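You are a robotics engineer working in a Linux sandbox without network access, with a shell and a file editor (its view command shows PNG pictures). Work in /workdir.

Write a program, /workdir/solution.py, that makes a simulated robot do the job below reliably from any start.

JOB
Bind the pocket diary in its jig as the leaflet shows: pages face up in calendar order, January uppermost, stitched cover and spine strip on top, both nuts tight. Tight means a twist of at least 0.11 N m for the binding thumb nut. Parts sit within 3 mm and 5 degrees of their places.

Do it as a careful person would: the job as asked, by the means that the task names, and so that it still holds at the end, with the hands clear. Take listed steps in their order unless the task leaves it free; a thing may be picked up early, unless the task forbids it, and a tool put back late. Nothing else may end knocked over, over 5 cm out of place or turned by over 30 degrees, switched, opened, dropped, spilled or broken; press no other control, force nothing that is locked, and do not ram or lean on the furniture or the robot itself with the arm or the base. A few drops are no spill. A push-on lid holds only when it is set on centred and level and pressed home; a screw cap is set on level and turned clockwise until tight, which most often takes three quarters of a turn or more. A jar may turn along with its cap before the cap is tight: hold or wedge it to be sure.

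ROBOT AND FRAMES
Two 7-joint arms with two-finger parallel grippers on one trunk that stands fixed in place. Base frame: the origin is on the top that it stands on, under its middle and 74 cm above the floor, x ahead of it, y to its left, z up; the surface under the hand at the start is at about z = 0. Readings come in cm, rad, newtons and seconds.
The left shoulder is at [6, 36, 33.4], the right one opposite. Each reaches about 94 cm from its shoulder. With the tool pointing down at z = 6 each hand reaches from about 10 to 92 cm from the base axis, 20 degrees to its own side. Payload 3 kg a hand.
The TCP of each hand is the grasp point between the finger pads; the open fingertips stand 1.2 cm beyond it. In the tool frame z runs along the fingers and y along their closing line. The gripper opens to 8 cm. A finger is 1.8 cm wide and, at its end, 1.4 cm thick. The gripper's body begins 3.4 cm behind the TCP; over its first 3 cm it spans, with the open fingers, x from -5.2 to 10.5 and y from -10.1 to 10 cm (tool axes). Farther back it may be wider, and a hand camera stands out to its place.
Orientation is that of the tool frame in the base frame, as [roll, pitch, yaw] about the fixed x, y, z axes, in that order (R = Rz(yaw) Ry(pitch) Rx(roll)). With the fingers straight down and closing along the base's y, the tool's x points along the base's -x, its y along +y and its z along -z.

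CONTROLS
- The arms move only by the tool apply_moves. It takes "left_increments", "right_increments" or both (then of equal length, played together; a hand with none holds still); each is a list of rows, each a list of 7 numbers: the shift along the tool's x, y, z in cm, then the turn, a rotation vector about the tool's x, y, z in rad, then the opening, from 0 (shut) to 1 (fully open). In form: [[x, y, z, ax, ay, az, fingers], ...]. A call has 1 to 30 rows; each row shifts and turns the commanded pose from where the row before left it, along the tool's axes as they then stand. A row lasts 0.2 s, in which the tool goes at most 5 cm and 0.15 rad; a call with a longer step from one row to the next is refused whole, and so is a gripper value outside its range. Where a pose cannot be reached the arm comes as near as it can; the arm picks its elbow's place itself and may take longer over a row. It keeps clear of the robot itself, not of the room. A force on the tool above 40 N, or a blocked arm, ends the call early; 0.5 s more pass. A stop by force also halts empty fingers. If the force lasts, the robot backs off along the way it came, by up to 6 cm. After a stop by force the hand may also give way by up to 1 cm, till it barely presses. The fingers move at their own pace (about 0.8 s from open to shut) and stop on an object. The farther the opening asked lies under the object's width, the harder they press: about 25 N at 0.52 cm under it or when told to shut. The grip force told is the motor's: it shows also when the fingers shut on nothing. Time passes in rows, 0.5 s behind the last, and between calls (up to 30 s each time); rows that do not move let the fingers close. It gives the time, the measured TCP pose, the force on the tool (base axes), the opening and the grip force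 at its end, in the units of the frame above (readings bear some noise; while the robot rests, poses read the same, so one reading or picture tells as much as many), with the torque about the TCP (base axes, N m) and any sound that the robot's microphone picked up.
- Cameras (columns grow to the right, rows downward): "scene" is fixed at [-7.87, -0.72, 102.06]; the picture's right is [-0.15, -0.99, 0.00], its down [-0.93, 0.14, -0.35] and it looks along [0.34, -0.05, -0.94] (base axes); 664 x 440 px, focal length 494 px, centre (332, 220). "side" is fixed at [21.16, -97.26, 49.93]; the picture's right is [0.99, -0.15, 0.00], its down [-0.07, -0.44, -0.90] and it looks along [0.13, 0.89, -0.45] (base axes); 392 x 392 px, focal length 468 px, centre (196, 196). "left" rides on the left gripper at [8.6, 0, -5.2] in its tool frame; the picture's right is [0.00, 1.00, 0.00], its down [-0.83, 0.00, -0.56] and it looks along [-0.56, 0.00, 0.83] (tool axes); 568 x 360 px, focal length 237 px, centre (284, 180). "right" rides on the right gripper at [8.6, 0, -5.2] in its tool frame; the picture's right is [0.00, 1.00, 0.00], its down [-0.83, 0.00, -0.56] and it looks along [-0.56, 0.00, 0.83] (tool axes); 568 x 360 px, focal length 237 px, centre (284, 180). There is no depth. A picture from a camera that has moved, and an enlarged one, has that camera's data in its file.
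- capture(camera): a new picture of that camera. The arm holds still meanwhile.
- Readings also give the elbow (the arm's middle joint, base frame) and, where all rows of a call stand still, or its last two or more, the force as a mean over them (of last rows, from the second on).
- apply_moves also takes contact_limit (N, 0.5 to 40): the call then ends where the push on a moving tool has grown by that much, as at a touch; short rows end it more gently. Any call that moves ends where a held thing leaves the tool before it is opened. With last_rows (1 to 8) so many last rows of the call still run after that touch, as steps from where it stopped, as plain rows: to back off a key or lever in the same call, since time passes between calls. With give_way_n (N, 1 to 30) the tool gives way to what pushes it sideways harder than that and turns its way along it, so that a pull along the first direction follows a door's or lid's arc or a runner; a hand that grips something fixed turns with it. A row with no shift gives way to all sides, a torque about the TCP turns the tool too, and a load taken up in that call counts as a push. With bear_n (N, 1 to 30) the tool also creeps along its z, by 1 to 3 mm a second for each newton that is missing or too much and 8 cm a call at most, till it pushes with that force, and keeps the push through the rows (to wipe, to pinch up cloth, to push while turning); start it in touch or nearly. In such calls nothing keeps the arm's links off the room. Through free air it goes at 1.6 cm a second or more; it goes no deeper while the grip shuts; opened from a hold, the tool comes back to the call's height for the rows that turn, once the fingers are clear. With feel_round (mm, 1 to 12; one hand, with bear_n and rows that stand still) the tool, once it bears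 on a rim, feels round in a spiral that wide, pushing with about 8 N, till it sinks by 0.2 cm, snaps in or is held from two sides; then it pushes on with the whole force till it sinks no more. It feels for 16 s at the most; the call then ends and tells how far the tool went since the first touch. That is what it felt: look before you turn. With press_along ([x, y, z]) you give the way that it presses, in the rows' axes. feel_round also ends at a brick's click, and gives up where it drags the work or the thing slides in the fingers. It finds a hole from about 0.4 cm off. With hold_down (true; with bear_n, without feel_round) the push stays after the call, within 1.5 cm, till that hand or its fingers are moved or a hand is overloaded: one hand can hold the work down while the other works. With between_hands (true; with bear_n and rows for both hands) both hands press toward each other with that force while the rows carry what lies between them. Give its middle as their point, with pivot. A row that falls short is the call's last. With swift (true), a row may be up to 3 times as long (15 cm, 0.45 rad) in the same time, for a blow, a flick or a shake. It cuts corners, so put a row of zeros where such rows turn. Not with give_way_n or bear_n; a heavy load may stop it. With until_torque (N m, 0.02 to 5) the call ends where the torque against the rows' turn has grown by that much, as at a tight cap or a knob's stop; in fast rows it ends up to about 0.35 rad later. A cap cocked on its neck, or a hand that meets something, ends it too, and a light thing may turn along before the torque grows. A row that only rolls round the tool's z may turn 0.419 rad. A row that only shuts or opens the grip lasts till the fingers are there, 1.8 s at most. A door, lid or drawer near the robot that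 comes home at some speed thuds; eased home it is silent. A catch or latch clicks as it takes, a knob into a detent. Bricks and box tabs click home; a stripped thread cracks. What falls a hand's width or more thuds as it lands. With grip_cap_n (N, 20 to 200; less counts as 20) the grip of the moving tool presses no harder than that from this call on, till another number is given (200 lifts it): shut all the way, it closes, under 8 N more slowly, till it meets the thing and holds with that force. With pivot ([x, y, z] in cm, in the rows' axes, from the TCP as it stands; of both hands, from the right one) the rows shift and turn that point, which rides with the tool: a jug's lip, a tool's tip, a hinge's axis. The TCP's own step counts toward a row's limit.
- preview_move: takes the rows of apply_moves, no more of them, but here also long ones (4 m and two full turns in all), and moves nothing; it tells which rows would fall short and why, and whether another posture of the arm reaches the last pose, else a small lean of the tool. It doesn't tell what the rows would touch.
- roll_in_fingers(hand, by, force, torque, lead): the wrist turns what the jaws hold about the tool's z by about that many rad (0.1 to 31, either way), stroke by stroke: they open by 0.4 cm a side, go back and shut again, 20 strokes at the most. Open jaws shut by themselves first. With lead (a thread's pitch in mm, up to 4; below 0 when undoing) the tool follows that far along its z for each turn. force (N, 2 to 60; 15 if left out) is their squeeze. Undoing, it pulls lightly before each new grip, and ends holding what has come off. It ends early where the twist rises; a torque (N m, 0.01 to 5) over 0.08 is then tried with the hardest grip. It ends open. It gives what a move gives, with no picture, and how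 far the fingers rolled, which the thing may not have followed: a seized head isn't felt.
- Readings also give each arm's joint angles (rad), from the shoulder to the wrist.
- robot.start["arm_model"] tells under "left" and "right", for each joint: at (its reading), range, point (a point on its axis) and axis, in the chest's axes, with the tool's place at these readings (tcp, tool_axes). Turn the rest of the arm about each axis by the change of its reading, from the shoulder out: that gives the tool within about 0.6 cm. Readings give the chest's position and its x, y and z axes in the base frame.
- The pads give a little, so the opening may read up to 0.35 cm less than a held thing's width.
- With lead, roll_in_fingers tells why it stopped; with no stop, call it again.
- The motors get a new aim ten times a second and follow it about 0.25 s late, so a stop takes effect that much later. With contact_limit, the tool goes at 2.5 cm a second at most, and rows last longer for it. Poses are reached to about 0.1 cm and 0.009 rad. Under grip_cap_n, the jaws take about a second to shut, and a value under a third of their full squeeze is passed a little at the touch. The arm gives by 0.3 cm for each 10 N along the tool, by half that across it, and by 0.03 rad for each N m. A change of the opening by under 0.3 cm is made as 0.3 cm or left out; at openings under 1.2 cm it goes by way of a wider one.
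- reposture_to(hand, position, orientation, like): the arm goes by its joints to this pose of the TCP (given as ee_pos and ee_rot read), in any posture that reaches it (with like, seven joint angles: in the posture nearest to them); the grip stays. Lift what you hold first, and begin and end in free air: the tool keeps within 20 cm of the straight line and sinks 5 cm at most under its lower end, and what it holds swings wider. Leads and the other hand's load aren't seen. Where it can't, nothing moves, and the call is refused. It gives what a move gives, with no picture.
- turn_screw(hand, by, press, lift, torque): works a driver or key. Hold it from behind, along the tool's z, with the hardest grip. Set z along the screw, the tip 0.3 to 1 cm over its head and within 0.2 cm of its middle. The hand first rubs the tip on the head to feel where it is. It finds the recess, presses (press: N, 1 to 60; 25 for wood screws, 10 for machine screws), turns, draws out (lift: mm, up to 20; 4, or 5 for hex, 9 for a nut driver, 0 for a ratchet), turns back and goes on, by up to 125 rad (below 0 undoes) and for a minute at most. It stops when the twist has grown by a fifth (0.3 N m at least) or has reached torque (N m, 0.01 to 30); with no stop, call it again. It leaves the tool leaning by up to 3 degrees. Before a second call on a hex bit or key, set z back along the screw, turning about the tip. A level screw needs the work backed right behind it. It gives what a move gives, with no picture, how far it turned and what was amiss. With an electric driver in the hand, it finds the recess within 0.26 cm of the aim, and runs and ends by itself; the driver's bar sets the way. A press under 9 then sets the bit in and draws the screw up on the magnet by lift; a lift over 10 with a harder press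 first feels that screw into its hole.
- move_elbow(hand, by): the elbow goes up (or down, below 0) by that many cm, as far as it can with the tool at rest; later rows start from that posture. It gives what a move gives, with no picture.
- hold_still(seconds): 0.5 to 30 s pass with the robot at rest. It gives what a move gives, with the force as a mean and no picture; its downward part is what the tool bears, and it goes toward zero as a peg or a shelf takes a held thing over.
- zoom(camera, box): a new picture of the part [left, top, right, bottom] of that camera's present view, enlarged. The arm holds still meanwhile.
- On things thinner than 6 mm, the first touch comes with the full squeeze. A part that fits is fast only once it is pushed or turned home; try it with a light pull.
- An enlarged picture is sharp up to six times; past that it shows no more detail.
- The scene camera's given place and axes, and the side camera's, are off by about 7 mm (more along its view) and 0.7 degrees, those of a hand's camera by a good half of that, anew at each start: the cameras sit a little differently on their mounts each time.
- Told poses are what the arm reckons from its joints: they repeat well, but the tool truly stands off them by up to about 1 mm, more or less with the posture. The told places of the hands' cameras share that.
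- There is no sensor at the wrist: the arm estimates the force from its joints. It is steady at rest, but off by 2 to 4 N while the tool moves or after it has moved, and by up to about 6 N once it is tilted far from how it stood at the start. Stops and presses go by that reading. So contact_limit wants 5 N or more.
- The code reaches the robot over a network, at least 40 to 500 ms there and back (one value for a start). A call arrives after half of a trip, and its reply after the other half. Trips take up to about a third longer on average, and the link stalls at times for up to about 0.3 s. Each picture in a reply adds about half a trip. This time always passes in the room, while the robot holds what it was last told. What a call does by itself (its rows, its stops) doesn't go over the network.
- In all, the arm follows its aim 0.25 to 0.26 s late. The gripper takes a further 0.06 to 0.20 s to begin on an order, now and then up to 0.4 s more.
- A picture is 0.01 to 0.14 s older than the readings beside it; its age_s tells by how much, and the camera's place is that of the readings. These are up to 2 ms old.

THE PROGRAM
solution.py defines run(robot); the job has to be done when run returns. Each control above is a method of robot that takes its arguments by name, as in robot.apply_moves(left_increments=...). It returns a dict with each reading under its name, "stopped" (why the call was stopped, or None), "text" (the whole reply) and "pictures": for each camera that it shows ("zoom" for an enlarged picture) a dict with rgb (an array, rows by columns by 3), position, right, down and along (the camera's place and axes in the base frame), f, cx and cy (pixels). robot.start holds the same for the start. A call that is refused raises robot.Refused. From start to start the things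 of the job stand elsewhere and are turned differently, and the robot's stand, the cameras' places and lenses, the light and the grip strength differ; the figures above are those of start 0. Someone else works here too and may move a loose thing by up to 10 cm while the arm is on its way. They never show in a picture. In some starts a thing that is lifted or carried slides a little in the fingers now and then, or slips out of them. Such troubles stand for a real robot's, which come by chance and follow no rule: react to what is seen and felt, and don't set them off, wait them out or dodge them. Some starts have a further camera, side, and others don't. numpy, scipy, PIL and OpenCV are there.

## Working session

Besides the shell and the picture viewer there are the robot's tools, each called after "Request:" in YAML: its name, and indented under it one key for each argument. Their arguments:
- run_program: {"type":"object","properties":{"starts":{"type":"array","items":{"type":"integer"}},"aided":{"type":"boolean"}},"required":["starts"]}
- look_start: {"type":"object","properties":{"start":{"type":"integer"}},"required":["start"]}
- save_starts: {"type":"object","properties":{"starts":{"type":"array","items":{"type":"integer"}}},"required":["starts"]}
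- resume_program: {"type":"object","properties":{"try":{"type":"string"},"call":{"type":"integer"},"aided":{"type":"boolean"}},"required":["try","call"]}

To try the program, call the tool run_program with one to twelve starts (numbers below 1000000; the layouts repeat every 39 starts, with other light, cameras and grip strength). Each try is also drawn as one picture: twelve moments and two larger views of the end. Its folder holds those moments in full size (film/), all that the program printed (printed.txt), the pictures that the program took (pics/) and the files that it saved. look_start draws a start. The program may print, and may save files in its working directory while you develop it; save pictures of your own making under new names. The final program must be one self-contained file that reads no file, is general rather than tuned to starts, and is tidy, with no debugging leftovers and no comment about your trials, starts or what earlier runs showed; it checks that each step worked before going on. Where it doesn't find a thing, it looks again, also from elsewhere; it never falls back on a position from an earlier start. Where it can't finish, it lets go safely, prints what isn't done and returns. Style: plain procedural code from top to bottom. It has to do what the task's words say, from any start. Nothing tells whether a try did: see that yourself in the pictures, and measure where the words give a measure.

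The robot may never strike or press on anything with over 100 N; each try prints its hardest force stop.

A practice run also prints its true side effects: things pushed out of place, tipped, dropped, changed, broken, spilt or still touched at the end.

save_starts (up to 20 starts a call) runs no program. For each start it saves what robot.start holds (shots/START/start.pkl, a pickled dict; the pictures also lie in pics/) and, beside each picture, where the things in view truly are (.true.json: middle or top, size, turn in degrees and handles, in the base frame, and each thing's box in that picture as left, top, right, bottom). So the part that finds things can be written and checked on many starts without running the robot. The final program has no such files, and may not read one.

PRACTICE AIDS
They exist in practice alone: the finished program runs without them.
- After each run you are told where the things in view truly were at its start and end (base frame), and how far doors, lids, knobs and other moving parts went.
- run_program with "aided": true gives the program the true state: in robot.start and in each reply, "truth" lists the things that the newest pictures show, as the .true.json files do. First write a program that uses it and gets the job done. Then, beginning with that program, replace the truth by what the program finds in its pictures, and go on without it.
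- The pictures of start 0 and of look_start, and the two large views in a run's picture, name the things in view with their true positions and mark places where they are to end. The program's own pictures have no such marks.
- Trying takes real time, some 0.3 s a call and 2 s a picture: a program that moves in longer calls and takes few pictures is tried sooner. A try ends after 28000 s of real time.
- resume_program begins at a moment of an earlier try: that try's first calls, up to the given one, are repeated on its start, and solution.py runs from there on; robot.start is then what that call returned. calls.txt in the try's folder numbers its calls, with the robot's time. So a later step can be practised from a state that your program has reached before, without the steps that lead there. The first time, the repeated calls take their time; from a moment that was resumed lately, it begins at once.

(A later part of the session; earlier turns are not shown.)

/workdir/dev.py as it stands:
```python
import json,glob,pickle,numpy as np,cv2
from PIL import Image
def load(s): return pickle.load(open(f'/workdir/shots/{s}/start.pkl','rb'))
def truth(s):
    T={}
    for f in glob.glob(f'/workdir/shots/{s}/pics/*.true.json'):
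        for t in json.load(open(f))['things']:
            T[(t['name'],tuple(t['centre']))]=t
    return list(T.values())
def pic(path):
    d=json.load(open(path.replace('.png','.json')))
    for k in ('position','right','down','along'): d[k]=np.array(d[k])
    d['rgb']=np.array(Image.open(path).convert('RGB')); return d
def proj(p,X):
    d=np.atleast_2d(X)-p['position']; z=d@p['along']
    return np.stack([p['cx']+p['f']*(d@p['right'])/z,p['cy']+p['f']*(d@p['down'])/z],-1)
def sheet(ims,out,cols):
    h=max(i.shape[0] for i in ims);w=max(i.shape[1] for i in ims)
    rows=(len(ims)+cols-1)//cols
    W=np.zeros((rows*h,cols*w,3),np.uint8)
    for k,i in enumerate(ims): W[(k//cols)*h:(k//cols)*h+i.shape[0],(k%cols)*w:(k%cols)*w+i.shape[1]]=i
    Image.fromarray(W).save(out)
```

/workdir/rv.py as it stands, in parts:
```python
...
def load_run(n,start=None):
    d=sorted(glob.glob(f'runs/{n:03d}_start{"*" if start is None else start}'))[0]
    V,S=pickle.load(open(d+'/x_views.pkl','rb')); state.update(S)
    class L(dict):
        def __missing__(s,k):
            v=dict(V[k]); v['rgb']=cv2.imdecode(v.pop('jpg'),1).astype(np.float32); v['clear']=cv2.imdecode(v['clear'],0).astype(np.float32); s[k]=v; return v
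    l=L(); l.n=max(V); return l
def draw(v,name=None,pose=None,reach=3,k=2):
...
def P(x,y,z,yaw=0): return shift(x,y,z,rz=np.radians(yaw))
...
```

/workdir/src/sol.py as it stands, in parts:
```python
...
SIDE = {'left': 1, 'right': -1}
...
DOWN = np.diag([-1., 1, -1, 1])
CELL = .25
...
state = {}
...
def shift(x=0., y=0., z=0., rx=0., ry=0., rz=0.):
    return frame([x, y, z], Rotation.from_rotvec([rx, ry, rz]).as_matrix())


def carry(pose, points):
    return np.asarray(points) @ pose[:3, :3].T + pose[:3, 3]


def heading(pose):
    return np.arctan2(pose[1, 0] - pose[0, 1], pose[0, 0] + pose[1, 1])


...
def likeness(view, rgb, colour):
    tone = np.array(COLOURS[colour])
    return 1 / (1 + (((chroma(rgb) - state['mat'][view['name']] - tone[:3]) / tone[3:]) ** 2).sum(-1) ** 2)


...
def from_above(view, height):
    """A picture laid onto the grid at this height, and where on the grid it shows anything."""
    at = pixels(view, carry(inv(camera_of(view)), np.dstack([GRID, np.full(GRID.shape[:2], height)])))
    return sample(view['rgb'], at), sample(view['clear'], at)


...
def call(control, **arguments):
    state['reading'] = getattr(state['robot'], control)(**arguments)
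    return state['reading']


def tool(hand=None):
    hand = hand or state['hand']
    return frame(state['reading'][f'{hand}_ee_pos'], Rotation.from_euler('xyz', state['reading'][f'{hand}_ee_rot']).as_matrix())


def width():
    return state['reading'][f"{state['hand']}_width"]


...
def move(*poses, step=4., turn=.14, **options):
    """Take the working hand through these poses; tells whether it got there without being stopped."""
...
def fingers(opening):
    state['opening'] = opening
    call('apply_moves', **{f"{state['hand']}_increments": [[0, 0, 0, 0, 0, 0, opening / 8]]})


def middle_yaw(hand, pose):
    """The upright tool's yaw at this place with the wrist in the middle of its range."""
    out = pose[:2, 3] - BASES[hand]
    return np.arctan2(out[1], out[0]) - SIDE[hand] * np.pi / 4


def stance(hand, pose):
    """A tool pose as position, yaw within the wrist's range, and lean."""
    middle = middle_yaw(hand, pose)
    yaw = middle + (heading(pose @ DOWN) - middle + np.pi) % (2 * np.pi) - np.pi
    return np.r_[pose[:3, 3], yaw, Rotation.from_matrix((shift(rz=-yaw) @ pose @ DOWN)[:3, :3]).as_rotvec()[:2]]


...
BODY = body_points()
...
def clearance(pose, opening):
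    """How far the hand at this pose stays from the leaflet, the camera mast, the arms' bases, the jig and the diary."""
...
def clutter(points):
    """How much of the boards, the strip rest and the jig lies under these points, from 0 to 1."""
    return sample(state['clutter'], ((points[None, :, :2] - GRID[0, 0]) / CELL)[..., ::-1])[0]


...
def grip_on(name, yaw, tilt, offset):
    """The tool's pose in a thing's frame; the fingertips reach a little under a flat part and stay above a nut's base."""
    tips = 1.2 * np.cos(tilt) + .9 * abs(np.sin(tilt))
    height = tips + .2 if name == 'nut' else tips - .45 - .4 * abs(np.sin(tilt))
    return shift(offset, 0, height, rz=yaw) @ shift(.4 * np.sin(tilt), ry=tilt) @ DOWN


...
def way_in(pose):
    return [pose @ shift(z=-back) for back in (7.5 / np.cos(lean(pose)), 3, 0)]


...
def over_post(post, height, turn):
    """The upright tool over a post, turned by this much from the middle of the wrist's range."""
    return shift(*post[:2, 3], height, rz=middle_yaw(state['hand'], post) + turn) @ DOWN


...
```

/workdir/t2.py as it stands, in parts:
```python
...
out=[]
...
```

```bash
cd /workdir && for r in 016 017 018; do echo == $r; tail -n 22 runs/${r}_start0/printed.txt | cut -c1-190; done; tail -n 32 runs/016_start0/solution.py | cut -c1-200
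```

```text
== 016
0.05 0.017 2 the twist at the wrist rose to the torque asked for [(-172.0, [28.3, -3.1, 6.6])] [28.34, -3.15, 7.27]
0.08 0.035 2 the twist at the wrist rose to the torque asked for [(-178.0, [28.3, -3.1, 6.6])] [28.31, -3.13, 7.26]
0.1 0.157 2 the twist at the wrist rose to the torque asked for [(168.0, [28.3, -3.1, 6.6])] [28.31, -3.08, 7.24]
0.11 0.035 2 the twist at the wrist rose to the torque asked for [(162.0, [28.3, -3.1, 6.6])] [28.3, -3.07, 7.22]
0.12 0.035 2 the twist at the wrist rose to the torque asked for [(157.0, [28.3, -3.1, 6.6])] [28.26, -3.03, 7.2]
0.13 0.035 2 the twist at the wrist rose to the torque asked for [(150.0, [28.3, -3.1, 6.6])] [28.31, -3.05, 7.19]
0.14 0.035 2 the twist at the wrist rose to the torque asked for [(149.0, [28.3, -3.1, 6.6])] [28.3, -3.02, 7.22]
0.15 0.035 2 the twist at the wrist rose to the torque asked for [(137.0, [28.3, -3.1, 6.6])] [28.25, -3.01, 7.21]
0.16 1.1 3 the twist at the wrist rose to the torque asked for [(83.0, [28.3, -3.0, 6.6])] [28.22, -2.98, 7.17]
0.17 0.157 2 the twist at the wrist rose to the torque asked for [(98.0, [28.3, -3.1, 6.6])] [28.21, -2.97, 7.17]
0.18 0.14 2 the twist at the wrist rose to the torque asked for [(112.0, [28.3, -3.1, 6.6])] [28.23, -2.94, 7.17]
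0.19 2.007 4  [(24.0, [28.3, -3.1, 6.6])] [28.18, -2.94, 7.3]
0.15 0.436 2 the twist at the wrist rose to the torque asked for [(24.0, [28.3, -3.1, 6.6])] [28.21, -3.06, 7.22]
0.13 0.035 2 the twist at the wrist rose to the torque asked for [(24.0, [28.3, -3.1, 6.6])] [28.19, -3.07, 7.2]
apply_ t=816.9 right p=[28.19 -3.07  7.2 ] e=[-0.09 -0.4   4.62] F=[0.5, -0.4, 1.5] T=[-0.01, -0.04, -0.03] w=1.68 gf=24.5 [] 
== 017
0 [28.38, -3.04, 7.36] 1.71 [0.08, -0.02, -0.07, -0.06] [-1.0, -1.0, 0.6] [-1.0, -0.8, 0.3] [(164.0, [28.3, -3.1, 6.6])]
1 [28.3, -3.08, 7.32] 1.71 [0.05, 0.18, 0.12, 0.04] [1.0, 0.8, 1.3] [0.2, -0.8, 0.5] [(149.0, [28.3, -3.1, 6.6])]
2 [28.38, -3.09, 7.44] 1.71 [0.04, 0.12, 0.01, -0.07] [-0.2, 1.5, 0.8] [-0.1, -1.0, 0.7] [(148.0, [28.3, -3.1, 6.6])]
3 [28.32, -3.1, 7.36] 1.71 [-0.05, 0.17, 0.08, 0.0] [-0.3, 1.0, 1.5] [-0.5, -1.0, 1.2] [(147.0, [28.3, -3.1, 6.6])]
4 [28.3, -3.05, 7.36] 1.71 [-0.16, 0.03, 0.03, -0.05] [-0.3, -0.4, 1.7] [-0.1, -0.5, 1.5] [(146.0, [28.3, -3.1, 6.6])]
5 [28.33, -3.06, 7.35] 1.71 [0.01, 0.04, -0.07, -0.11] [0.8, -1.6, 1.0] [0.8, -1.8, 0.9] [(145.0, [28.3, -3.1, 6.6])]
6 [28.32, -3.12, 7.32] 1.71 [0.04, -0.02, -0.07, -0.09] [-0.1, 0.5, 0.3] [0.6, 0.5, 0.4] [(145.0, [28.3, -3.1, 6.6])]
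7 [28.28, -3.1, 7.35] 1.71 [-0.09, 0.06, 0.02, -0.03] [1.0, 0.0, 1.5] [0.9, -0.8, 1.3] [(145.0, [28.3, -3.1, 6.6])]
8 [28.34, -3.07, 7.35] 1.71 [-0.11, 0.04, 0.0, -0.02] [-0.8, -0.5, -0.3] [-0.8, -1.2, -0.2] [(144.0, [28.3, -3.1, 6.6])]
9 [28.32, -3.06, 7.33] 1.71 [0.05, -0.01, -0.05, -0.06] [-0.7, -0.7, 1.6] [-0.1, -0.9, 0.7] [(144.0, [28.3, -3.1, 6.6])]
10 [28.35, -3.13, 7.4] 1.71 [0.01, 0.09, 0.05, 0.0] [-0.4, -0.3, 1.0] [-0.3, -0.7, 0.6] [(143.0, [28.3, -3.1, 6.6])]
11 [28.36, -3.13, 7.37] 1.71 [-0.11, 0.02, -0.02, -0.01] [0.6, -0.7, 1.4] [0.5, -0.7, 1.0] [(143.0, [28.3, -3.1, 6.6])]
== 018
40 finger corner 1.497762180460659
apply_ t=22.7 left p=[39.96 46.04  1.46] e=[-2.100e-01  4.819e+01 -2.000e-02] F=[1.5, 1.4, -0.1] T=[-0.01, -0.01, 0.08] w=3.19 gf=0.0 ["stopped in row 18 (left hand): the force on the tool c
48 finger corner 1.4717870705602847
apply_ t=28.9 left p=[40.06 46.05  1.62] e=[ 0.38 54.77  0.49] F=[0.2, 1.5, -1.8] T=[0.12, 0.13, 0.1] w=3.19 gf=0.0 ["stopped in row 17 (left hand): the force on the tool changed by as much 
55 finger corner 1.425528563481348
apply_ t=38.5 left p=[39.97 46.04  1.38] e=[ -0.02 -11.92   0.09] F=[0.8, 0.4, 1.5] T=[0.08, 0.15, -0.07] w=3.19 gf=0.0 ["stopped in row 19 (left hand): the force on the tool changed by as m
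-12 finger corner 1.3608976426165502
apply_ t=45.2 left p=[40.06 46.02  1.43] e=[ -0.21 -17.88  -0.09] F=[0.7, 1.9, 1.8] T=[-0.12, 0.03, -0.13] w=3.19 gf=0.1 ["stopped in row 19 (left hand): the force on the tool changed by as 
-18 finger corner 1.419383114491637
apply_ t=52.0 left p=[39.94 46.    1.48] e=[ -0.09 -24.01   0.03] F=[0.8, 1.5, 0.5] T=[-0.06, 0.18, -0.1] w=3.19 gf=0.0 ["stopped in row 19 (left hand): the force on the tool changed by as m
-24 finger corner 1.4623175279393412
apply_ t=55.4 left p=[39.99 46.06 20.06] e=[ 0.32  0.23 -0.09] F=[1.2, 1.0, -1.3] T=[-0.1, 0.13, -0.11] w=3.19 gf=0.1 [] 
repost t=57.6 left p=[18.91 84.05 36.  ] e=[-0.21 -0.11 75.09] F=[1.4, 0.2, 0.9] T=[0.01, 0.05, -0.11] w=3.19 gf=0.0 [] 
repost t=61.5 right p=[ 19.03 -84.03  36.03] e=[ -0.21  -0.11 -74.98] F=[0.7, 0.7, 1.1] T=[-0.11, 0.09, -0.01] w=8.0 gf=0.0 [] 
1 purp [22.1, -38.6, 2.2] r40:[2, (2, 2), (2, 3.8)] r48:[2, (2, 2), (2, 3.8)] r55:[2, (2, 2), (2, 3.8)]
4 bind [9.4, -23.1, 0.6] l48:[30, 45, 90, 105] r48:[30, 45, 60, 75, 90, 105] r55:[30, 45, 60, 75, 90]
6 bind [16.9, -33.8, 0.6]
14 oran [10.1, 22.3, 2.2]
14 bind [11.2, -24.1, 0.6] r48:[21, 66, 111] r55:[21, 36, 51, 66, 81, 96]
20 bind [6.2, -22.6, 0.6] l48:[44] r48:[44, 59, 89] r55:[44, 59]
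23 bind [2.4, -21.4, 0.6]
18 bind [20.1, -28.3, 0.6] l-10:[163, 178, 193, 208, 223, 238, 253] l-18:[163, 178, 193, 208, 223, 238, 253] l48:[-1, 13, 28, 43, 73, 88] r40:[-31, -16, -1, 13, 28, 43, 58, 73, 88] r48:[-31,
def settle(h,p,R,n=3,tol=.06):
    for i in range(n):
        p0,R0=pose(h)
        if np.linalg.norm(p0-p)<tol and Rot.from_matrix(R0.T@R).magnitude()<.007: break
        go(h,p,R,still=1,quiet=True)
    print('  settled',brief(S['last'],h))
def dz(h,d,step=.5,**k):
    p,R=pose(h); n=int(abs(d)/step)+1
    return call('apply_moves',h,**{h+'_increments':[[*map(float,R.T@[0,0,d/n]),0,0,0,S['g'][h]]]*n},**k)
def show(h,name,only=''):
    p=snap(h,name)
    for t in p['truth'] or []:
        if np.linalg.norm(np.array(t['centre'][:2])-J)<6 and only in t['name']: print('     ',t['name'],t['centre'],t['yaw'],t['tilt'])
def park(h):
    sg=1 if h=='left' else -1
    p,R=pose(h)
    go(h,[40,sg*36,24],down(0),quiet=True)
    call('reposture_to',h,True,hand=h,position=[19,sg*84,36],orientation=[float(v) for v in Rot.from_matrix(down(sg*75)).as_euler('xyz')],like=[-1.3,0,0,2.1,0,1.1,0])
def use(h):
    if S.get('h')==h: return
    if S.get('h'): park(S['h'])
    sg=1 if h=='left' else -1
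    S['h']=h; go(h,[36,sg*60,28],down(sg*30),quiet=True); go(h,[40,sg*30,18],down(0),quiet=True);go(h,[*J,14],down(0),quiet=True)
def nut(robot):
    return [(t['yaw'],t['centre'],) for t in robot.capture(camera='right')['truth'] if 'nut' in t['name'] and t['centre'][2]>3]
def run(robot):
    init(robot); h='right'
    S['last']=robot.hold_still(seconds=.5); S['g'][h]=.35
    for tq in(.05,.08,.1,.11,.12,.13,.14,.15,.16,.17,.18,.19,.15,.13):
        r=call('roll_in_fingers',h,True,hand=h,by=2,force=25,torque=tq); print(tq,r['fingers rolled'],r['strokes'],(r['stopped'] or '')[:70],nut(robot),r['right_ee_pos'])
    zoomat(h,'z',[28.3,-3.1,6.6],4)
    grip(h,0); zoomat(h,'z2',[28.3,-3.1,6.6],4)
```

```bash
cd /workdir && grep -E " roll 4.4|start_nut" runs/021_start3/printed.txt | cut -c1-100 | tail -16; sed -n '440,446p' runs/021_start3/calls.txt | cut -c1-150; grep -i -E "crack|sound|thud|click" runs/0*/printed.txt | cut -c1-200 | head; python3 -c "
import pickle
for s in range(0,39,3):
    d=pickle.load(open(f'shots/{s}/start.pkl','rb'))
print([k for k in d])"
```

```text
594s c380     roll 4.4 0.230 [34.78 16.70 7.37 y18.5 l0.0] [0.6, -1.5, 2.2] 1.68
630s c402   start_nut [28.31 16.82 0.00 y-0.6 l0.0]
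648s c414   = start_nut [28.44 16.95 -0.00 y-0.6 l0.0]
651s c415     roll 4.4 -0.010 [28.57 16.83 8.17 y-13.2 l0.2] [0.4, -0.7, -0.8] 1.68
662s c420     roll 4.4 -0.120 [28.35 16.97 7.48 y-14.6 l0.2] [-3.2, -1.1, -0.7] 1.68
672s c425     roll 4.4 -0.180 [28.40 16.93 7.38 y-14.7 l0.2] [-3.9, -1.3, 0.1] 1.72
684s c430     roll 4.4 -0.060 [28.40 16.91 7.45 y-15.1 l0.3] [-3.0, -1.4, -0.7] 1.68
694s c435     roll 4.4 -0.180 [28.40 16.95 7.44 y-14.9 l0.1] [-3.6, -1.1, -1.0] 1.68
704s c440     roll 4.4 -0.100 [28.36 17.02 7.39 y-15.1 l0.2] [-4.9, -0.5, -0.6] 1.68
715s c445     roll 4.4 -0.140 [28.39 16.91 7.37 y-14.7 l0.1] [-4.2, 0.0, -0.4] 1.68
726s c450     roll 4.4 -0.050 [28.40 16.96 7.48 y-14.8 l0.4] [-3.7, -1.8, -1.7] 1.68
736s c455     roll 4.4 -0.120 [28.42 16.96 7.45 y-15.0 l0.5] [-2.6, -1.1, -0.9] 1.68
746s c460     roll 4.4 0.070 [28.33 16.94 7.38 y-14.8 l0.3] [0.5, -1.0, -0.5] 1.68
755s c465     roll 4.4 -0.020 [28.43 16.96 7.39 y154.9 l0.5] [-0.1, -2.3, -0.8] 1.68
761s c470     roll 4.4 -0.080 [28.42 16.94 7.37 y-150.7 l0.1] [-0.1, -1.6, -0.2] 1.72
767s c475     roll 4.4 -0.120 [28.45 16.97 7.37 y-146.8 l0.0] [-1.6, -0.5, -0.8] 1.68
440 704.2 s apply_moves
441 705.5 s apply_moves
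442 708.9 s apply_moves
443 709.9 s apply_moves
444 711.1 s apply_moves
445 715.1 s apply_moves
446 717.2 s apply_moves
['stopped', 'text', 'clock', 'left_ee_pos', 'left_ee_rot', 'left_force', 'left_wrist_torque', 'left_width', 'left_gripper_force', 'left_joint angles', 'left_elbow', 'right_ee_pos', 'right_ee_rot', 'right_force', 'right_wrist_torque', 'right_width', 'right_gripper_force', 'right_joint angles', 'right_elbow', 'chest position', 'chest axes', 'pictures', 'arm_model']
```

```bash
cd /workdir && cat > exp/t1.py <<'E'

def run(robot):
    state.update(robot=robot, reading=robot.start, hand='right', opening=0, mat={}, seat=np.eye(4), top=6, mount=dict.fromkeys(['scene', *SIDE], np.eye(4)))
    post = shift(28.42, 16.95)
    def nut():
        r = robot.capture(camera='right')
        return [(t['yaw'], t['centre'][2]) for t in r['truth'] if 'nut' in t['name'] and t['centre'][0] < 31]
    def txt(): return [l for l in state['reading']['text'].split('\n') if l and not l.startswith(('left_', 'right_', 'chest', 'clock', 'stops'))]
    def rr(a, pace):
        n = int(abs(a) / pace) + 1
        r = call('apply_moves', right_increments=[[0, 0, 0, 0, 0, a / n, state['opening'] / 8]] * n)
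        return r['right_wrist_torque'][2]
    def regrip(turn):
        fingers(3); rr(-(turn - stance('right', tool())[3] + middle_yaw('right', post)), .4); move(over_post(post, 7.42, turn), step=.5); fingers(0)
    print('grip', robot.start['right_gripper_force'], nut())
    for k in range(2):
        for i in range(8):
            t = rr(.55, .14); print(k, i, round(np.degrees(heading(tool() @ DOWN))), t, nut(), txt())
        regrip(2.2 if k == 0 else 0)
        print('regrip', nut())
    for tq in (.11, .12, .13, .14, .15):
        fingers(3); move(over_post(post, 7.42, 0), step=.5); move(over_post(post, 7.42, 0), step=.5)
        r = call('roll_in_fingers', hand='right', by=1, torque=tq, lead=.8); print(tq, r['right_ee_pos'], nut(), txt())
    print(r['text'])
E
cat src/sol.py exp/t1.py > solution.py
```

```text
(no output)
```

Request:
resume_program:
  try: "021_start3"
  call: 454
  aided: true

```text
start 3: the program ran to its end; ended at 872 s after 68 calls; force stops 0; side effects: none; picture: runs/022_start3/film.png
truly, at the start (base frame, cm): back cover middle [43.1, 32.8, 4.1], turned -84.0 degrees; purple page block middle [20.9, -8.9, 2.2], turned -86.0 degrees; orange page block middle [28.4, 40.4, 2.2], turned -84.0 degrees; blue page block middle [34.1, 0.9, 2.2], turned -86.0 degrees; yellow page block middle [29.3, 31.4, 2.2], turned -84.0 degrees; green page block middle [34.7, -8.0, 2.2], turned -86.0 degrees; pink page block middle [42.1, 41.8, 2.2], turned -84.0 degrees; stitched front cover middle [20.3, 0.0, 2.2], turned -86.0 degrees; spine strip middle [36.6, -18.0, 1.8], turned -90.0 degrees; binding thumb nut middle [15.8, 19.8, 0.6], turned -22.0 degrees; binding thumb nut middle [19.5, -24.8, 0.6], turned 144.0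 degrees; leaflet middle [64.0, 12.5, 13.3], turned -85.0 degrees; gathering board middle [35.7, 36.6, 1.0], turned -84.0 degrees; gathering board middle [27.5, -4.0, 1.0], turned -86.0 degrees; strip rest middle [31.6, -18.0, 0.8], turned -90.0 degrees; cotton reel middle [67.6, -35.0, 2.8], turned -90.0 degrees
truly, at the end (base frame, cm): back cover middle [31.6, 15.0, 4.7], turned -91.0 degrees; purple page block middle [31.6, 15.0, 3.1], turned -91.0 degrees; orange page block middle [31.6, 15.0, 3.5], turned -91.0 degrees; blue page block middle [31.6, 15.0, 3.9], turned -91.0 degrees; yellow page block middle [31.5, 15.0, 4.3], turned -91.0 degrees; green page block middle [31.6, 15.0, 4.7], turned -91.0 degrees; pink page block middle [31.5, 15.0, 5.1], turned -91.0 degrees; stitched front cover middle [31.6, 15.0, 5.4], turned -91.0 degrees; spine strip middle [31.6, 16.9, 5.8], turned -91.0 degrees; binding thumb nut middle [28.3, 16.9, 6.6], turned 157.0 degrees; binding thumb nut middle [34.9, 16.9, 6.6], turned 8.0 degrees; gathering board middle [35.7, 36.6, 1.0], turned -84.0 degrees; gathering board middle [27.5, -4.0, 1.0], turned -86.0 degrees; leaflet middle [64.0, 12.5, 13.3], turned -85.0 degrees; strip rest middle [31.6, -18.0, 0.8], turned -90.0 degrees
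t joints allow a turn about the tool's z of: [2.793, -4.014]"]
0 5 48 0.04 [(-175.0, 6.7)] ["right joints allow a turn about the tool's z of: [2.269, -4.712]"]
0 6 17 -0.09 [(167.0, 6.6)] ["right joints allow a turn about the tool's z of: [1.745, -5.236]"]
0 7 -15 0.15 [(162.0, 6.6)] ["right joints allow a turn about the tool's z of: [1.222, -5.76]"]
regrip [(162.0, 6.6)]
1 0 -154 -0.11 [(161.0, 6.6)] ["right joints allow a turn about the tool's z of: [5.061, -1.92]"]
1 1 175 -0.01 [(160.0, 6.6)] ["right joints allow a turn about the tool's z of: [4.538, -2.443]"]
1 2 143 0.05 [(160.0, 6.6)] ["right joints allow a turn about the tool's z of: [4.014, -2.967]"]
1 3 112 0.08 [(160.0, 6.6)] ["right joints allow a turn about the tool's z of: [3.491, -3.491]"]
1 4 80 0.23 [(159.0, 6.6)] ["right joints allow a turn about the tool's z of: [2.793, -4.014]"]
1 5 49 0.02 [(159.0, 6.6)] ["right joints allow a turn about the tool's z of: [2.269, -4.712]"]
1 6 17 -0.04 [(158.0, 6.6)] ["right joints allow a turn about the tool's z of: [1.745, -5.236]"]
1 7 -14 0.05 [(158.0, 6.6)] ["right joints allow a turn about the tool's z of: [1.222, -5.76]"]
regrip [(158.0, 6.6)]
0.11 [28.37, 16.88, 7.42] [(159.0, 6.6)] ['fingers rolled: 0.035', 'strokes: 2', 'stopped: the twist at the wrist rose to the torque asked for']
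0.12 [28.36, 16.91, 7.41] [(158.0, 6.6)] ['fingers rolled: 0.035', 'strokes: 2', 'stopped: the twist at the wrist rose to the torque asked for']
0.13 [28.39, 16.94, 7.37] [(157.0, 6.6)] ['fingers rolled: 0.995', 'strokes: 2']
0.14 [28.43, 16.96, 7.38] [(157.0, 6.6)] ['fingers rolled: 0.995', 'strokes: 2']
0.15 [28.38, 16.96, 7.37] [(157.0, 6.6)] ['fingers rolled: 0.995', 'strokes: 2']
clock: 871.0
left_ee_pos: [19.01, 84.02, 36.0]
left_ee_rot: [3.14, -0.003, -1.843]
left_force: [1.0, -0.9, -0.7]
left_mean force: [1.08, -0.88, -0.6]
left_wrist_torque: [0.13, 0.06, -0.1]
left_width: 2.96
left_gripper_force: 0.1
left_joint angles: [0.731, 0.337, -2.126, 2.178, 0.309, 1.168, -0.248]
left_elbow: [15.4, 37.0, 64.69]
right_ee_pos: [28.38, 16.96, 7.37]
right_ee_rot: [-3.141, 0.003, -2.236]
right_force: [-0.7, 0.0, 0.8]
right_mean force: [-0.62, -0.03, 0.86]
right_wrist_torque: [0.05, -0.25, -0.04]
right_width: 2.8
right_gripper_force: 0.0
right_joint angles: [0.815, 0.531, 0.34, 2.114, -0.335, 0.545, 0.496]
right_elbow: [19.58, -17.61, 56.7]
chest position: [-0.0, -0.01, 33.4]
chest axes: [[1.0, 0.0, 0.0], [0.0, 1.0, 0.0], [0.0, 0.0, 1.0]]
fingers rolled: 0.995
strokes: 2
```

```bash
cd /workdir && head -8 runs/022_start3/printed.txt | cut -c1-60; grep -n "grip_cap" exp/*.py | head -3; python3 - <<'E'
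s=open('exp/t1.py').read()
i=s.index("    print('grip'")
s=s[:i]+'''    def gf(): return state['reading']['right_gripper_force'], width()
    print('grip', gf(), nut())
    for cap in (20, 40, 60, 199, 200):
        fingers(3)
        call('apply_moves', right_increments=[[0] * 7] * 8, grip_cap_n=cap); state['opening'] = 0
        print(cap, gf(), txt()[1:])
    rr(4.4, .3); print(nut(), gf())
    for f in (25, 40, 60):
        fingers(3); move(over_post(post, 7.42, 0), step=.5); move(over_post(post, 7.42, 0), step=.5)
        r = call('roll_in_fingers', hand='right', by=.6, torque=.14, force=f); print(f, r['right_ee_pos'], nut(), txt())
'''
open('exp/t2.py','w').write(s)
E
cat src/sol.py exp/t2.py > solution.py
```

```text
grip 30.5 [(9.0, 6.6)]
0 0 -154 -0.13 [(-22.0, 6.6)] ["right joints allow a turn ab
0 1 174 0.01 [(-54.0, 6.6)] ["right joints allow a turn abou
0 2 143 -0.06 [(-85.0, 6.6)] ["right joints allow a turn abo
0 3 111 0.07 [(-116.0, 6.6)] ["right joints allow a turn abo
0 4 80 -0.05 [(-147.0, 6.6)] ["right joints allow a turn abo
0 5 48 0.04 [(-175.0, 6.7)] ["right joints allow a turn abou
0 6 17 -0.09 [(167.0, 6.6)] ["right joints allow a turn abou
```

Request:
resume_program:
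  try: "021_start3"
  call: 454
  aided: true

```text
start 3: the program ran to its end; ended at 810 s after 28 calls; force stops 0; side effects: none; picture: runs/023_start3/film.png
truly, at the start (base frame, cm): back cover middle [43.1, 32.8, 4.1], turned -84.0 degrees; purple page block middle [20.9, -8.9, 2.2], turned -86.0 degrees; orange page block middle [28.4, 40.4, 2.2], turned -84.0 degrees; blue page block middle [34.1, 0.9, 2.2], turned -86.0 degrees; yellow page block middle [29.3, 31.4, 2.2], turned -84.0 degrees; green page block middle [34.7, -8.0, 2.2], turned -86.0 degrees; pink page block middle [42.1, 41.8, 2.2], turned -84.0 degrees; stitched front cover middle [20.3, 0.0, 2.2], turned -86.0 degrees; spine strip middle [36.6, -18.0, 1.8], turned -90.0 degrees; binding thumb nut middle [15.8, 19.8, 0.6], turned -22.0 degrees; binding thumb nut middle [19.5, -24.8, 0.6], turned 144.0 degrees; leaflet middle [64.0, 12.5, 13.3], turned -85.0 degrees; gathering board middle [35.7, 36.6, 1.0], turned -84.0 degrees; gathering board middle [27.5, -4.0, 1.0], turned -86.0 degrees; strip rest middle [31.6, -18.0, 0.8], turned -90.0 degrees; cotton reel middle [67.6, -35.0, 2.8], turned -90.0 degrees
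truly, at the end (base frame, cm): back cover middle [31.6, 15.0, 4.7], turned -90.0 degrees; purple page block middle [31.6, 15.0, 3.1], turned -90.0 degrees; orange page block middle [31.6, 15.1, 3.5], turned -91.0 degrees; blue page block middle [31.7, 15.0, 3.9], turned -90.0 degrees; yellow page block middle [31.6, 15.1, 4.3], turned -90.0 degrees; green page block middle [31.6, 15.1, 4.7], turned -90.0 degrees; pink page block middle [31.6, 15.1, 5.1], turned -90.0 degrees; stitched front cover middle [31.6, 15.0, 5.4], turned -90.0 degrees; spine strip middle [31.6, 16.9, 5.8], turned -90.0 degrees; binding thumb nut middle [28.3, 16.9, 6.6], turned 161.0 degrees; binding thumb nut middle [34.9, 16.9, 6.6], turned 9.0 degrees; gathering board middle [35.7, 36.6, 1.0], turned -84.0 degrees; gathering board middle [27.5, -4.0, 1.0], turned -86.0 degrees; leaflet middle [64.0, 12.5, 13.3], turned -85.0 degrees; strip rest middle [31.6, -18.0, 0.8], turned -90.0 degrees
grip (30.5, 1.68) [(9.0, 6.6)]
20 (17.5, 1.68) []
40 (30.9, 1.68) []
60 (31.4, 1.68) []
199 (30.9, 1.68) []
200 (31.2, 1.68) []
[(161.0, 6.6)] (30.6, 1.68)
25 [28.36, 16.96, 7.4] [(161.0, 6.6)] ['fingers rolled: 0.017', 'strokes: 2', 'stopped: the twist at the wrist rose to the torque asked for']
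40 [28.33, 17.04, 7.32] [(161.0, 6.6)] ['fingers rolled: 0.017', 'strokes: 2', 'stopped: the twist at the wrist rose to the torque asked for']
60 [28.33, 16.98, 7.36] [(161.0, 6.6)] ['fingers rolled: 0.035', 'strokes: 2', 'stopped: the twist at the wrist rose to the torque asked for']
```

```bash
cd /workdir && python3 - <<'E'
s=open('exp/t1.py').read()
i=s.index("    print('grip'")
s=s[:i]+'''    def ms(x): return f'{np.mean(x):.3f} sd {np.std(x):.3f}'
    T = [call('hold_still', seconds=.5)['right_wrist_torque'][2] for _ in range(14)]; print('rest', ms(T))
    rr(4.4, .3); print(nut())
    for o in (0, 3):
        regrip(0)
        if o: fingers(o)
        rr(.3, .1)
        T = [rr(.1, .11) for _ in range(16)]; print('cw', o, ms(T), nut())
        T = [call('hold_still', seconds=.5)['right_wrist_torque'][2] for _ in range(10)]; print('rest', ms(T))
    move(over_post(post, 7.95, 0), step=.5); move(over_post(post, 7.95, 0), step=.5); fingers(0)
    for k in range(6):
        r = call('apply_moves', right_increments=[[0, 0, .1, 0, 0, 0, 0]] * (3 + 2 * k) + [[0] * 7] * 3); print(r['right_ee_pos'], r['right_mean force'], width())
        if r['right_ee_pos'][2] < 7.35: break
    fingers(3); print(nut())
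'''
open('exp/t2.py','w').write(s)
E
cat src/sol.py exp/t2.py > solution.py
```

```text
(no output)
```

Request:
resume_program:
  try: "021_start3"
  call: 454
  aided: true

```text
start 3: the program crashed; ended at 846 s after 88 calls; force stops 1, the hardest at 40 N; side effects: hw nut0 is still touched; picture: runs/024_start3/film.png
truly, at the start (base frame, cm): back cover middle [43.1, 32.8, 4.1], turned -84.0 degrees; purple page block middle [20.9, -8.9, 2.2], turned -86.0 degrees; orange page block middle [28.4, 40.4, 2.2], turned -84.0 degrees; blue page block middle [34.1, 0.9, 2.2], turned -86.0 degrees; yellow page block middle [29.3, 31.4, 2.2], turned -84.0 degrees; green page block middle [34.7, -8.0, 2.2], turned -86.0 degrees; pink page block middle [42.1, 41.8, 2.2], turned -84.0 degrees; stitched front cover middle [20.3, 0.0, 2.2], turned -86.0 degrees; spine strip middle [36.6, -18.0, 1.8], turned -90.0 degrees; binding thumb nut middle [15.8, 19.8, 0.6], turned -22.0 degrees; binding thumb nut middle [19.5, -24.8, 0.6], turned 144.0 degrees; leaflet middle [64.0, 12.5, 13.3], turned -85.0 degrees; gathering board middle [35.7, 36.6, 1.0], turned -84.0 degrees; gathering board middle [27.5, -4.0, 1.0], turned -86.0 degrees; strip rest middle [31.6, -18.0, 0.8], turned -90.0 degrees; cotton reel middle [67.6, -35.0, 2.8], turned -90.0 degrees
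truly, at the end (base frame, cm): back cover middle [31.6, 15.0, 4.7], turned -90.0 degrees; purple page block middle [31.6, 15.0, 3.1], turned -91.0 degrees; orange page block middle [31.6, 15.1, 3.5], turned -91.0 degrees; blue page block middle [31.7, 15.1, 3.9], turned -91.0 degrees; yellow page block middle [31.6, 15.1, 4.3], turned -91.0 degrees; green page block middle [31.6, 15.1, 4.7], turned -90.0 degrees; pink page block middle [31.6, 15.1, 5.1], turned -91.0 degrees; stitched front cover middle [31.6, 15.0, 5.4], turned -91.0 degrees; spine strip middle [31.6, 16.9, 5.8], turned -91.0 degrees; binding thumb nut middle [28.3, 16.9, 6.6], turned 158.0 degrees; binding thumb nut middle [34.9, 16.9, 6.6], turned 8.0 degrees; gathering board middle [35.7, 36.6, 1.0], turned -84.0 degrees; gathering board middle [27.5, -4.0, 1.0], turned -86.0 degrees; leaflet middle [64.0, 12.5, 13.3], turned -85.0 degrees; strip rest middle [31.6, -18.0, 0.8], turned -90.0 degrees
rest -0.186 sd 0.006
[(161.0, 6.6)]
cw 0 0.026 sd 0.064 [(158.0, 6.6)]
rest -0.064 sd 0.028
cw 3 -0.059 sd 0.049 [(158.0, 6.6)]
rest -0.041 sd 0.003
[28.38, 16.99, 7.97] [-1.46, -3.43, 6.46] 1.64
[28.36, 17.0, 7.81] [-2.39, -4.07, 15.12] 1.64
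[28.36, 17.04, 7.58] [-4.99, -10.06, 28.66] 1.64
Traceback (most recent call last):
  File "solution.py", line 867, in run
    r = call('apply_moves', right_increments=[[0, 0, .1, 0, 0, 0, 0]] * (3 + 2 * k) + [[0] * 7] * 3); print(r['right_ee_pos'], r['right_mean force'], width())
                                                                                                                               ~^^^^^^^^^^^^^^^^^^^^
KeyError: 'right_mean force'
```

```bash
cd /workdir && python3 - <<'E'
s=open('exp/t1.py').read()
i=s.index("    print('grip'")
s=s[:i]+'''    rr(4.4, .3); print(nut())
    for o, z in ((0, 7.42), (3, 7.42)):
        for tq in ((.1, .14, .18, .22, .26, .32) if o == 0 else (.03, .06, .1)):
            fingers(3); rr(-(.8 - stance('right', tool())[3] + middle_yaw('right', post)), .4); move(over_post(post, z, .8), step=.5); fingers(o)
            rr(.1, .05); out = []
            for k in range(5):
                call('hold_still', seconds=2)
                y0 = stance('right', tool())[3]
                r = call('apply_moves', right_increments=[[0, 0, 0, 0, 0, .04, o / 8]] * 6, until_torque=tq)
                out.append((int(bool(r['stopped'])), round(y0 - stance('right', tool())[3], 2)))
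            print(o, tq, [(a, float(b)) for a, b in out])
    print(nut()); fingers(3)
'''
open('exp/t2.py','w').write(s)
E
cat src/sol.py exp/t2.py > solution.py
```

```text
(no output)
```

Request:
resume_program:
  try: "021_start3"
  call: 454
  aided: true

```text
start 3: the program ran to its end; ended at 1008 s after 139 calls; force stops 0; side effects: none; picture: runs/025_start3/film.png
truly, at the start (base frame, cm): back cover middle [43.1, 32.8, 4.1], turned -84.0 degrees; purple page block middle [20.9, -8.9, 2.2], turned -86.0 degrees; orange page block middle [28.4, 40.4, 2.2], turned -84.0 degrees; blue page block middle [34.1, 0.9, 2.2], turned -86.0 degrees; yellow page block middle [29.3, 31.4, 2.2], turned -84.0 degrees; green page block middle [34.7, -8.0, 2.2], turned -86.0 degrees; pink page block middle [42.1, 41.8, 2.2], turned -84.0 degrees; stitched front cover middle [20.3, 0.0, 2.2], turned -86.0 degrees; spine strip middle [36.6, -18.0, 1.8], turned -90.0 degrees; binding thumb nut middle [15.8, 19.8, 0.6], turned -22.0 degrees; binding thumb nut middle [19.5, -24.8, 0.6], turned 144.0 degrees; leaflet middle [64.0, 12.5, 13.3], turned -85.0 degrees; gathering board middle [35.7, 36.6, 1.0], turned -84.0 degrees; gathering board middle [27.5, -4.0, 1.0], turned -86.0 degrees; strip rest middle [31.6, -18.0, 0.8], turned -90.0 degrees; cotton reel middle [67.6, -35.0, 2.8], turned -90.0 degrees
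truly, at the end (base frame, cm): back cover middle [31.6, 15.0, 4.7], turned -91.0 degrees; purple page block middle [31.6, 15.0, 3.1], turned -91.0 degrees; orange page block middle [31.6, 15.0, 3.5], turned -91.0 degrees; blue page block middle [31.6, 15.0, 3.9], turned -91.0 degrees; yellow page block middle [31.6, 15.0, 4.3], turned -91.0 degrees; green page block middle [31.6, 15.0, 4.7], turned -91.0 degrees; pink page block middle [31.6, 15.0, 5.1], turned -91.0 degrees; stitched front cover middle [31.6, 15.0, 5.4], turned -91.0 degrees; spine strip middle [31.6, 16.9, 5.8], turned -91.0 degrees; binding thumb nut middle [28.3, 16.9, 6.6], turned 153.0 degrees; binding thumb nut middle [34.9, 16.9, 6.6], turned 8.0 degrees; gathering board middle [35.7, 36.6, 1.0], turned -84.0 degrees; gathering board middle [27.5, -4.0, 1.0], turned -86.0 degrees; leaflet middle [64.0, 12.5, 13.3], turned -85.0 degrees; strip rest middle [31.6, -18.0, 0.8], turned -90.0 degrees
[(161.0, 6.6)]
0 0.1 [(1, 0.12), (1, 0.02), (1, 0.02), (1, 0.02), (1, 0.02)]
0 0.14 [(1, 0.17), (1, 0.02), (1, 0.02), (1, 0.02), (1, 0.02)]
0 0.18 [(1, 0.16), (1, 0.07), (1, 0.04), (1, 0.04), (0, 0.24)]
0 0.22 [(1, 0.22), (1, 0.03), (0, 0.24), (0, 0.23), (1, 0.07)]
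0 0.26 [(0, 0.23), (0, 0.24), (0, 0.24), (0, 0.24), (0, 0.24)]
0 0.32 [(0, 0.24), (0, 0.24), (0, 0.24), (0, 0.23), (0, 0.24)]
3 0.03 [(0, 0.24), (1, 0.24), (1, 0.02), (0, 0.23), (1, 0.1)]
3 0.06 [(0, 0.25), (0, 0.24), (0, 0.25), (0, 0.24), (1, 0.07)]
3 0.1 [(0, 0.24), (1, 0.14), (0, 0.24), (0, 0.24), (0, 0.24)]
[(153.0, 6.6)]
```

```bash
cd /workdir && grep -A200 -m1 "fasten 1" runs/021_start4/printed.txt | sed -E 's/\| .*F/F/' | cut -c1-150 | grep -v -E "share|fingers 3" | head -36 | tail -30; cat > t9.py <<'E'
from rv import *
def prep(run,s,n):
    V=load_run(run,s); v=V[n]; state['survey']=v; state['hand']=None
    rgb, seen = from_above(v, .6)
    wooden = np.maximum(likeness(v, rgb, 'board'), likeness(v, rgb, 'jig')) * seen > .4
    wooden = cv2.morphologyEx(wooden.astype(np.float32), cv2.MORPH_OPEN, np.ones((3, 3)))
    state['clutter'] = cv2.GaussianBlur(wooden, (0, 0), .5 / CELL); return V
if __name__=='__main__':
  for s,n,p in ((1,123,P(42.25,-15.75,0)),(23,119,P(30.75,-4.75,0)),(6,96,P(17,-34,0))):
    prep(21,s,n); print(s,state['leaflet'][:3,3],np.degrees(heading(state['leaflet'])))
    R=[]
    for t in (0,15,28,40,48,-12,-20):
        for y in range(0,360,15):
            at=p@grip_on('nut',np.radians(y),np.radians(t),0)
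            c=min(clearance(a,3.44) for a in way_in(at)); b=carry(at,BODY)
            R.append((round(c,2),t,y,round((b[:,2]-2*(clutter(b)>.3)).min(),1)))
    print(sorted(R)[::-1][:6])
E
python3 t9.py
```

```text
530s c405      refine (v114) nut ([19.42 3.80 -0.00 y-0.0 l0.0],1.00) d [-0.08  0.05 -0.  ] T[19.4, 3.8] z0.0 y49 l0
530s c405      refine (v114) nut ([19.42 3.80 -0.00 y-0.0 l0.0],1.00) d [-0.   -0.01 -0.  ] T[19.4, 3.8] z0.0 y49 l0
530s c405      refine (v114) nut ([19.42 3.80 -0.00 y-0.0 l0.0],1.00) d [-0. -0. -0.] T[19.4, 3.8] z0.0 y49 l0
533s c407      refine (v114,v115) nut ([19.53 3.82 -0.05 y-0.3 l0.0],0.95) d [ 0.11  0.02 -0.05] T[19.4, 3.8] z0.0 y49 l0
533s c407      refine (v114,v115) nut ([19.49 3.82 -0.00 y-0.3 l0.0],0.95) d [-0.04  0.   -0.  ] T[19.4, 3.8] z0.0 y49 l0
533s c407      refine (v114,v115) nut ([19.48 3.82 -0.00 y-0.4 l0.0],0.95) d [-0.  0. -0.] T[19.4, 3.8] z0.0 y49 l0
538s c409      fingers 0 -> 1.7 [19.56 3.88 1.37 y-0.3 l0.4] q [ 1.02  0.34  0.03  2.79 -0.5   0.02  1.54]
538s c409     = close_on True
538s c410      refine (v116) nut ([19.52 3.95 -0.00 y-0.4 l0.0],0.77) d [0.04 0.13 0.  ] T[19.5, 3.9] z0.0 y49 l0
540s c412    = pick [19.52 3.95 -0.00 y-0.4 l0.0]
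540s c412   = fetch [19.52 3.95 -0.00 y-0.4 l0.0]
540s c412   start_nut [28.29 6.90 0.00 y-0.2 l0.0]
542s c414     refine (v117) nut ([28.06 6.61 8.33 y28.1 l0.5],0.50) d [-0.22 -0.09 -0.  ] T[28.2, 6.7] z8.0 y74 l2
542s c414   = start_nut None
542s c414   set_down
546s c418       ! apply_moves stopped in row 10 (left hand): touch; the commande  [18.15, -1.98, 1.64] F [0.4, 0.0, 0.2] w 1.68 q 
551s c421   = set_down [18.00 -2.00 0.00 y28.1 l0.0]
551s c421   fetch nut
551s c421     spot v102 nut None 
551s c421    survey
558s c424    = survey v118
558s c424     spot v118 nut [18.00 -2.00 0.00 y0.0 l0.0] T[18.1, -2.0] z0.0 y75 l0
558s c424    pick nut [18.00 -2.00 0.00 y0.0 l0.0]
563s c426      grip left [30.  0.] 0 previews 50
567s c428      spot v119 nut [18.00 -2.00 0.00 y0.0 l0.0] T[18.1, -2.0] z0.0 y75 l0
567s c428      refine (v119) nut ([18.06 -2.02 -0.00 y-0.0 l0.0],1.00) d [ 0.06 -0.02 -0.  ] T[18.1, -2.0] z0.0 y75 l0
567s c428      refine (v119) nut ([18.06 -2.02 -0.00 y-0.0 l0.0],1.00) d [-0. -0. -0.] T[18.1, -2.0] z0.0 y75 l0
567s c428      refine (v119) nut ([18.06 -2.02 -0.00 y-0.0 l0.0],1.00) d [-0. -0. -0.] T[18.1, -2.0] z0.0 y75 l0
570s c430      refine (v119,v120) nut ([18.16 -1.94 -0.10 y0.1 l0.0],1.00) d [ 0.1   0.09 -0.1 ] T[18.1, -2.0] z0.0 y75 l0
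570s c430      refine (v119,v120) nut ([18.09 -1.98 -0.00 y0.1 l0.0],1.00) d [-0.07 -0.04 -0.  ] T[18.1, -2.0] z0.0 y75 l0
1 [ 52.25 -30.     0.  ] 13.999999999999998
[(np.float64(0.0), 0, 15, np.float64(2.8)), (np.float64(0.0), -12, 15, np.float64(0.7)), (np.float64(0.0), -20, 15, np.float64(-0.8)), (np.float64(-0.01), -12, 30, np.float64(0.7)), (np.float64(-0.23), -20, 0, np.float64(1.2)), (np.float64(-0.46), 48, 165, np.float64(-1.1))]
23 [50.    2.75  0.  ] 8.0
[(np.float64(0.14), 48, 255, np.float64(-1.1)), (np.float64(0.14), 40, 255, np.float64(-0.1)), (np.float64(0.07), 15, 270, np.float64(2.5)), (np.float64(0.03), -20, 90, np.float64(-0.8)), (np.float64(0.0), 48, 330, np.float64(-1.1)), (np.float64(0.0), 48, 315, np.float64(-1.1))]
6 [55.   -5.25  0.  ] 0.0
[(np.float64(0.47), -20, 195, np.float64(-0.8)), (np.float64(0.32), -20, 180, np.float64(-0.8)), (np.float64(-0.15), -20, 210, np.float64(-0.8)), (np.float64(-0.4), -12, 195, np.float64(0.7)), (np.float64(-0.47), 48, 315, np.float64(-0.6)), (np.float64(-0.53), -20, 165, np.float64(-0.8))]
```

```bash
cd /workdir && python3 - <<'E'
from rv import *
ims=[]
for s,n in ((1,123),(23,119),(6,96),(14,1)):
    v=load_run(21,s)[n]; ims.append(draw(v,k=1))
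sheet(ims,'view/a.png',2)
E
```

```text
(no output)
```

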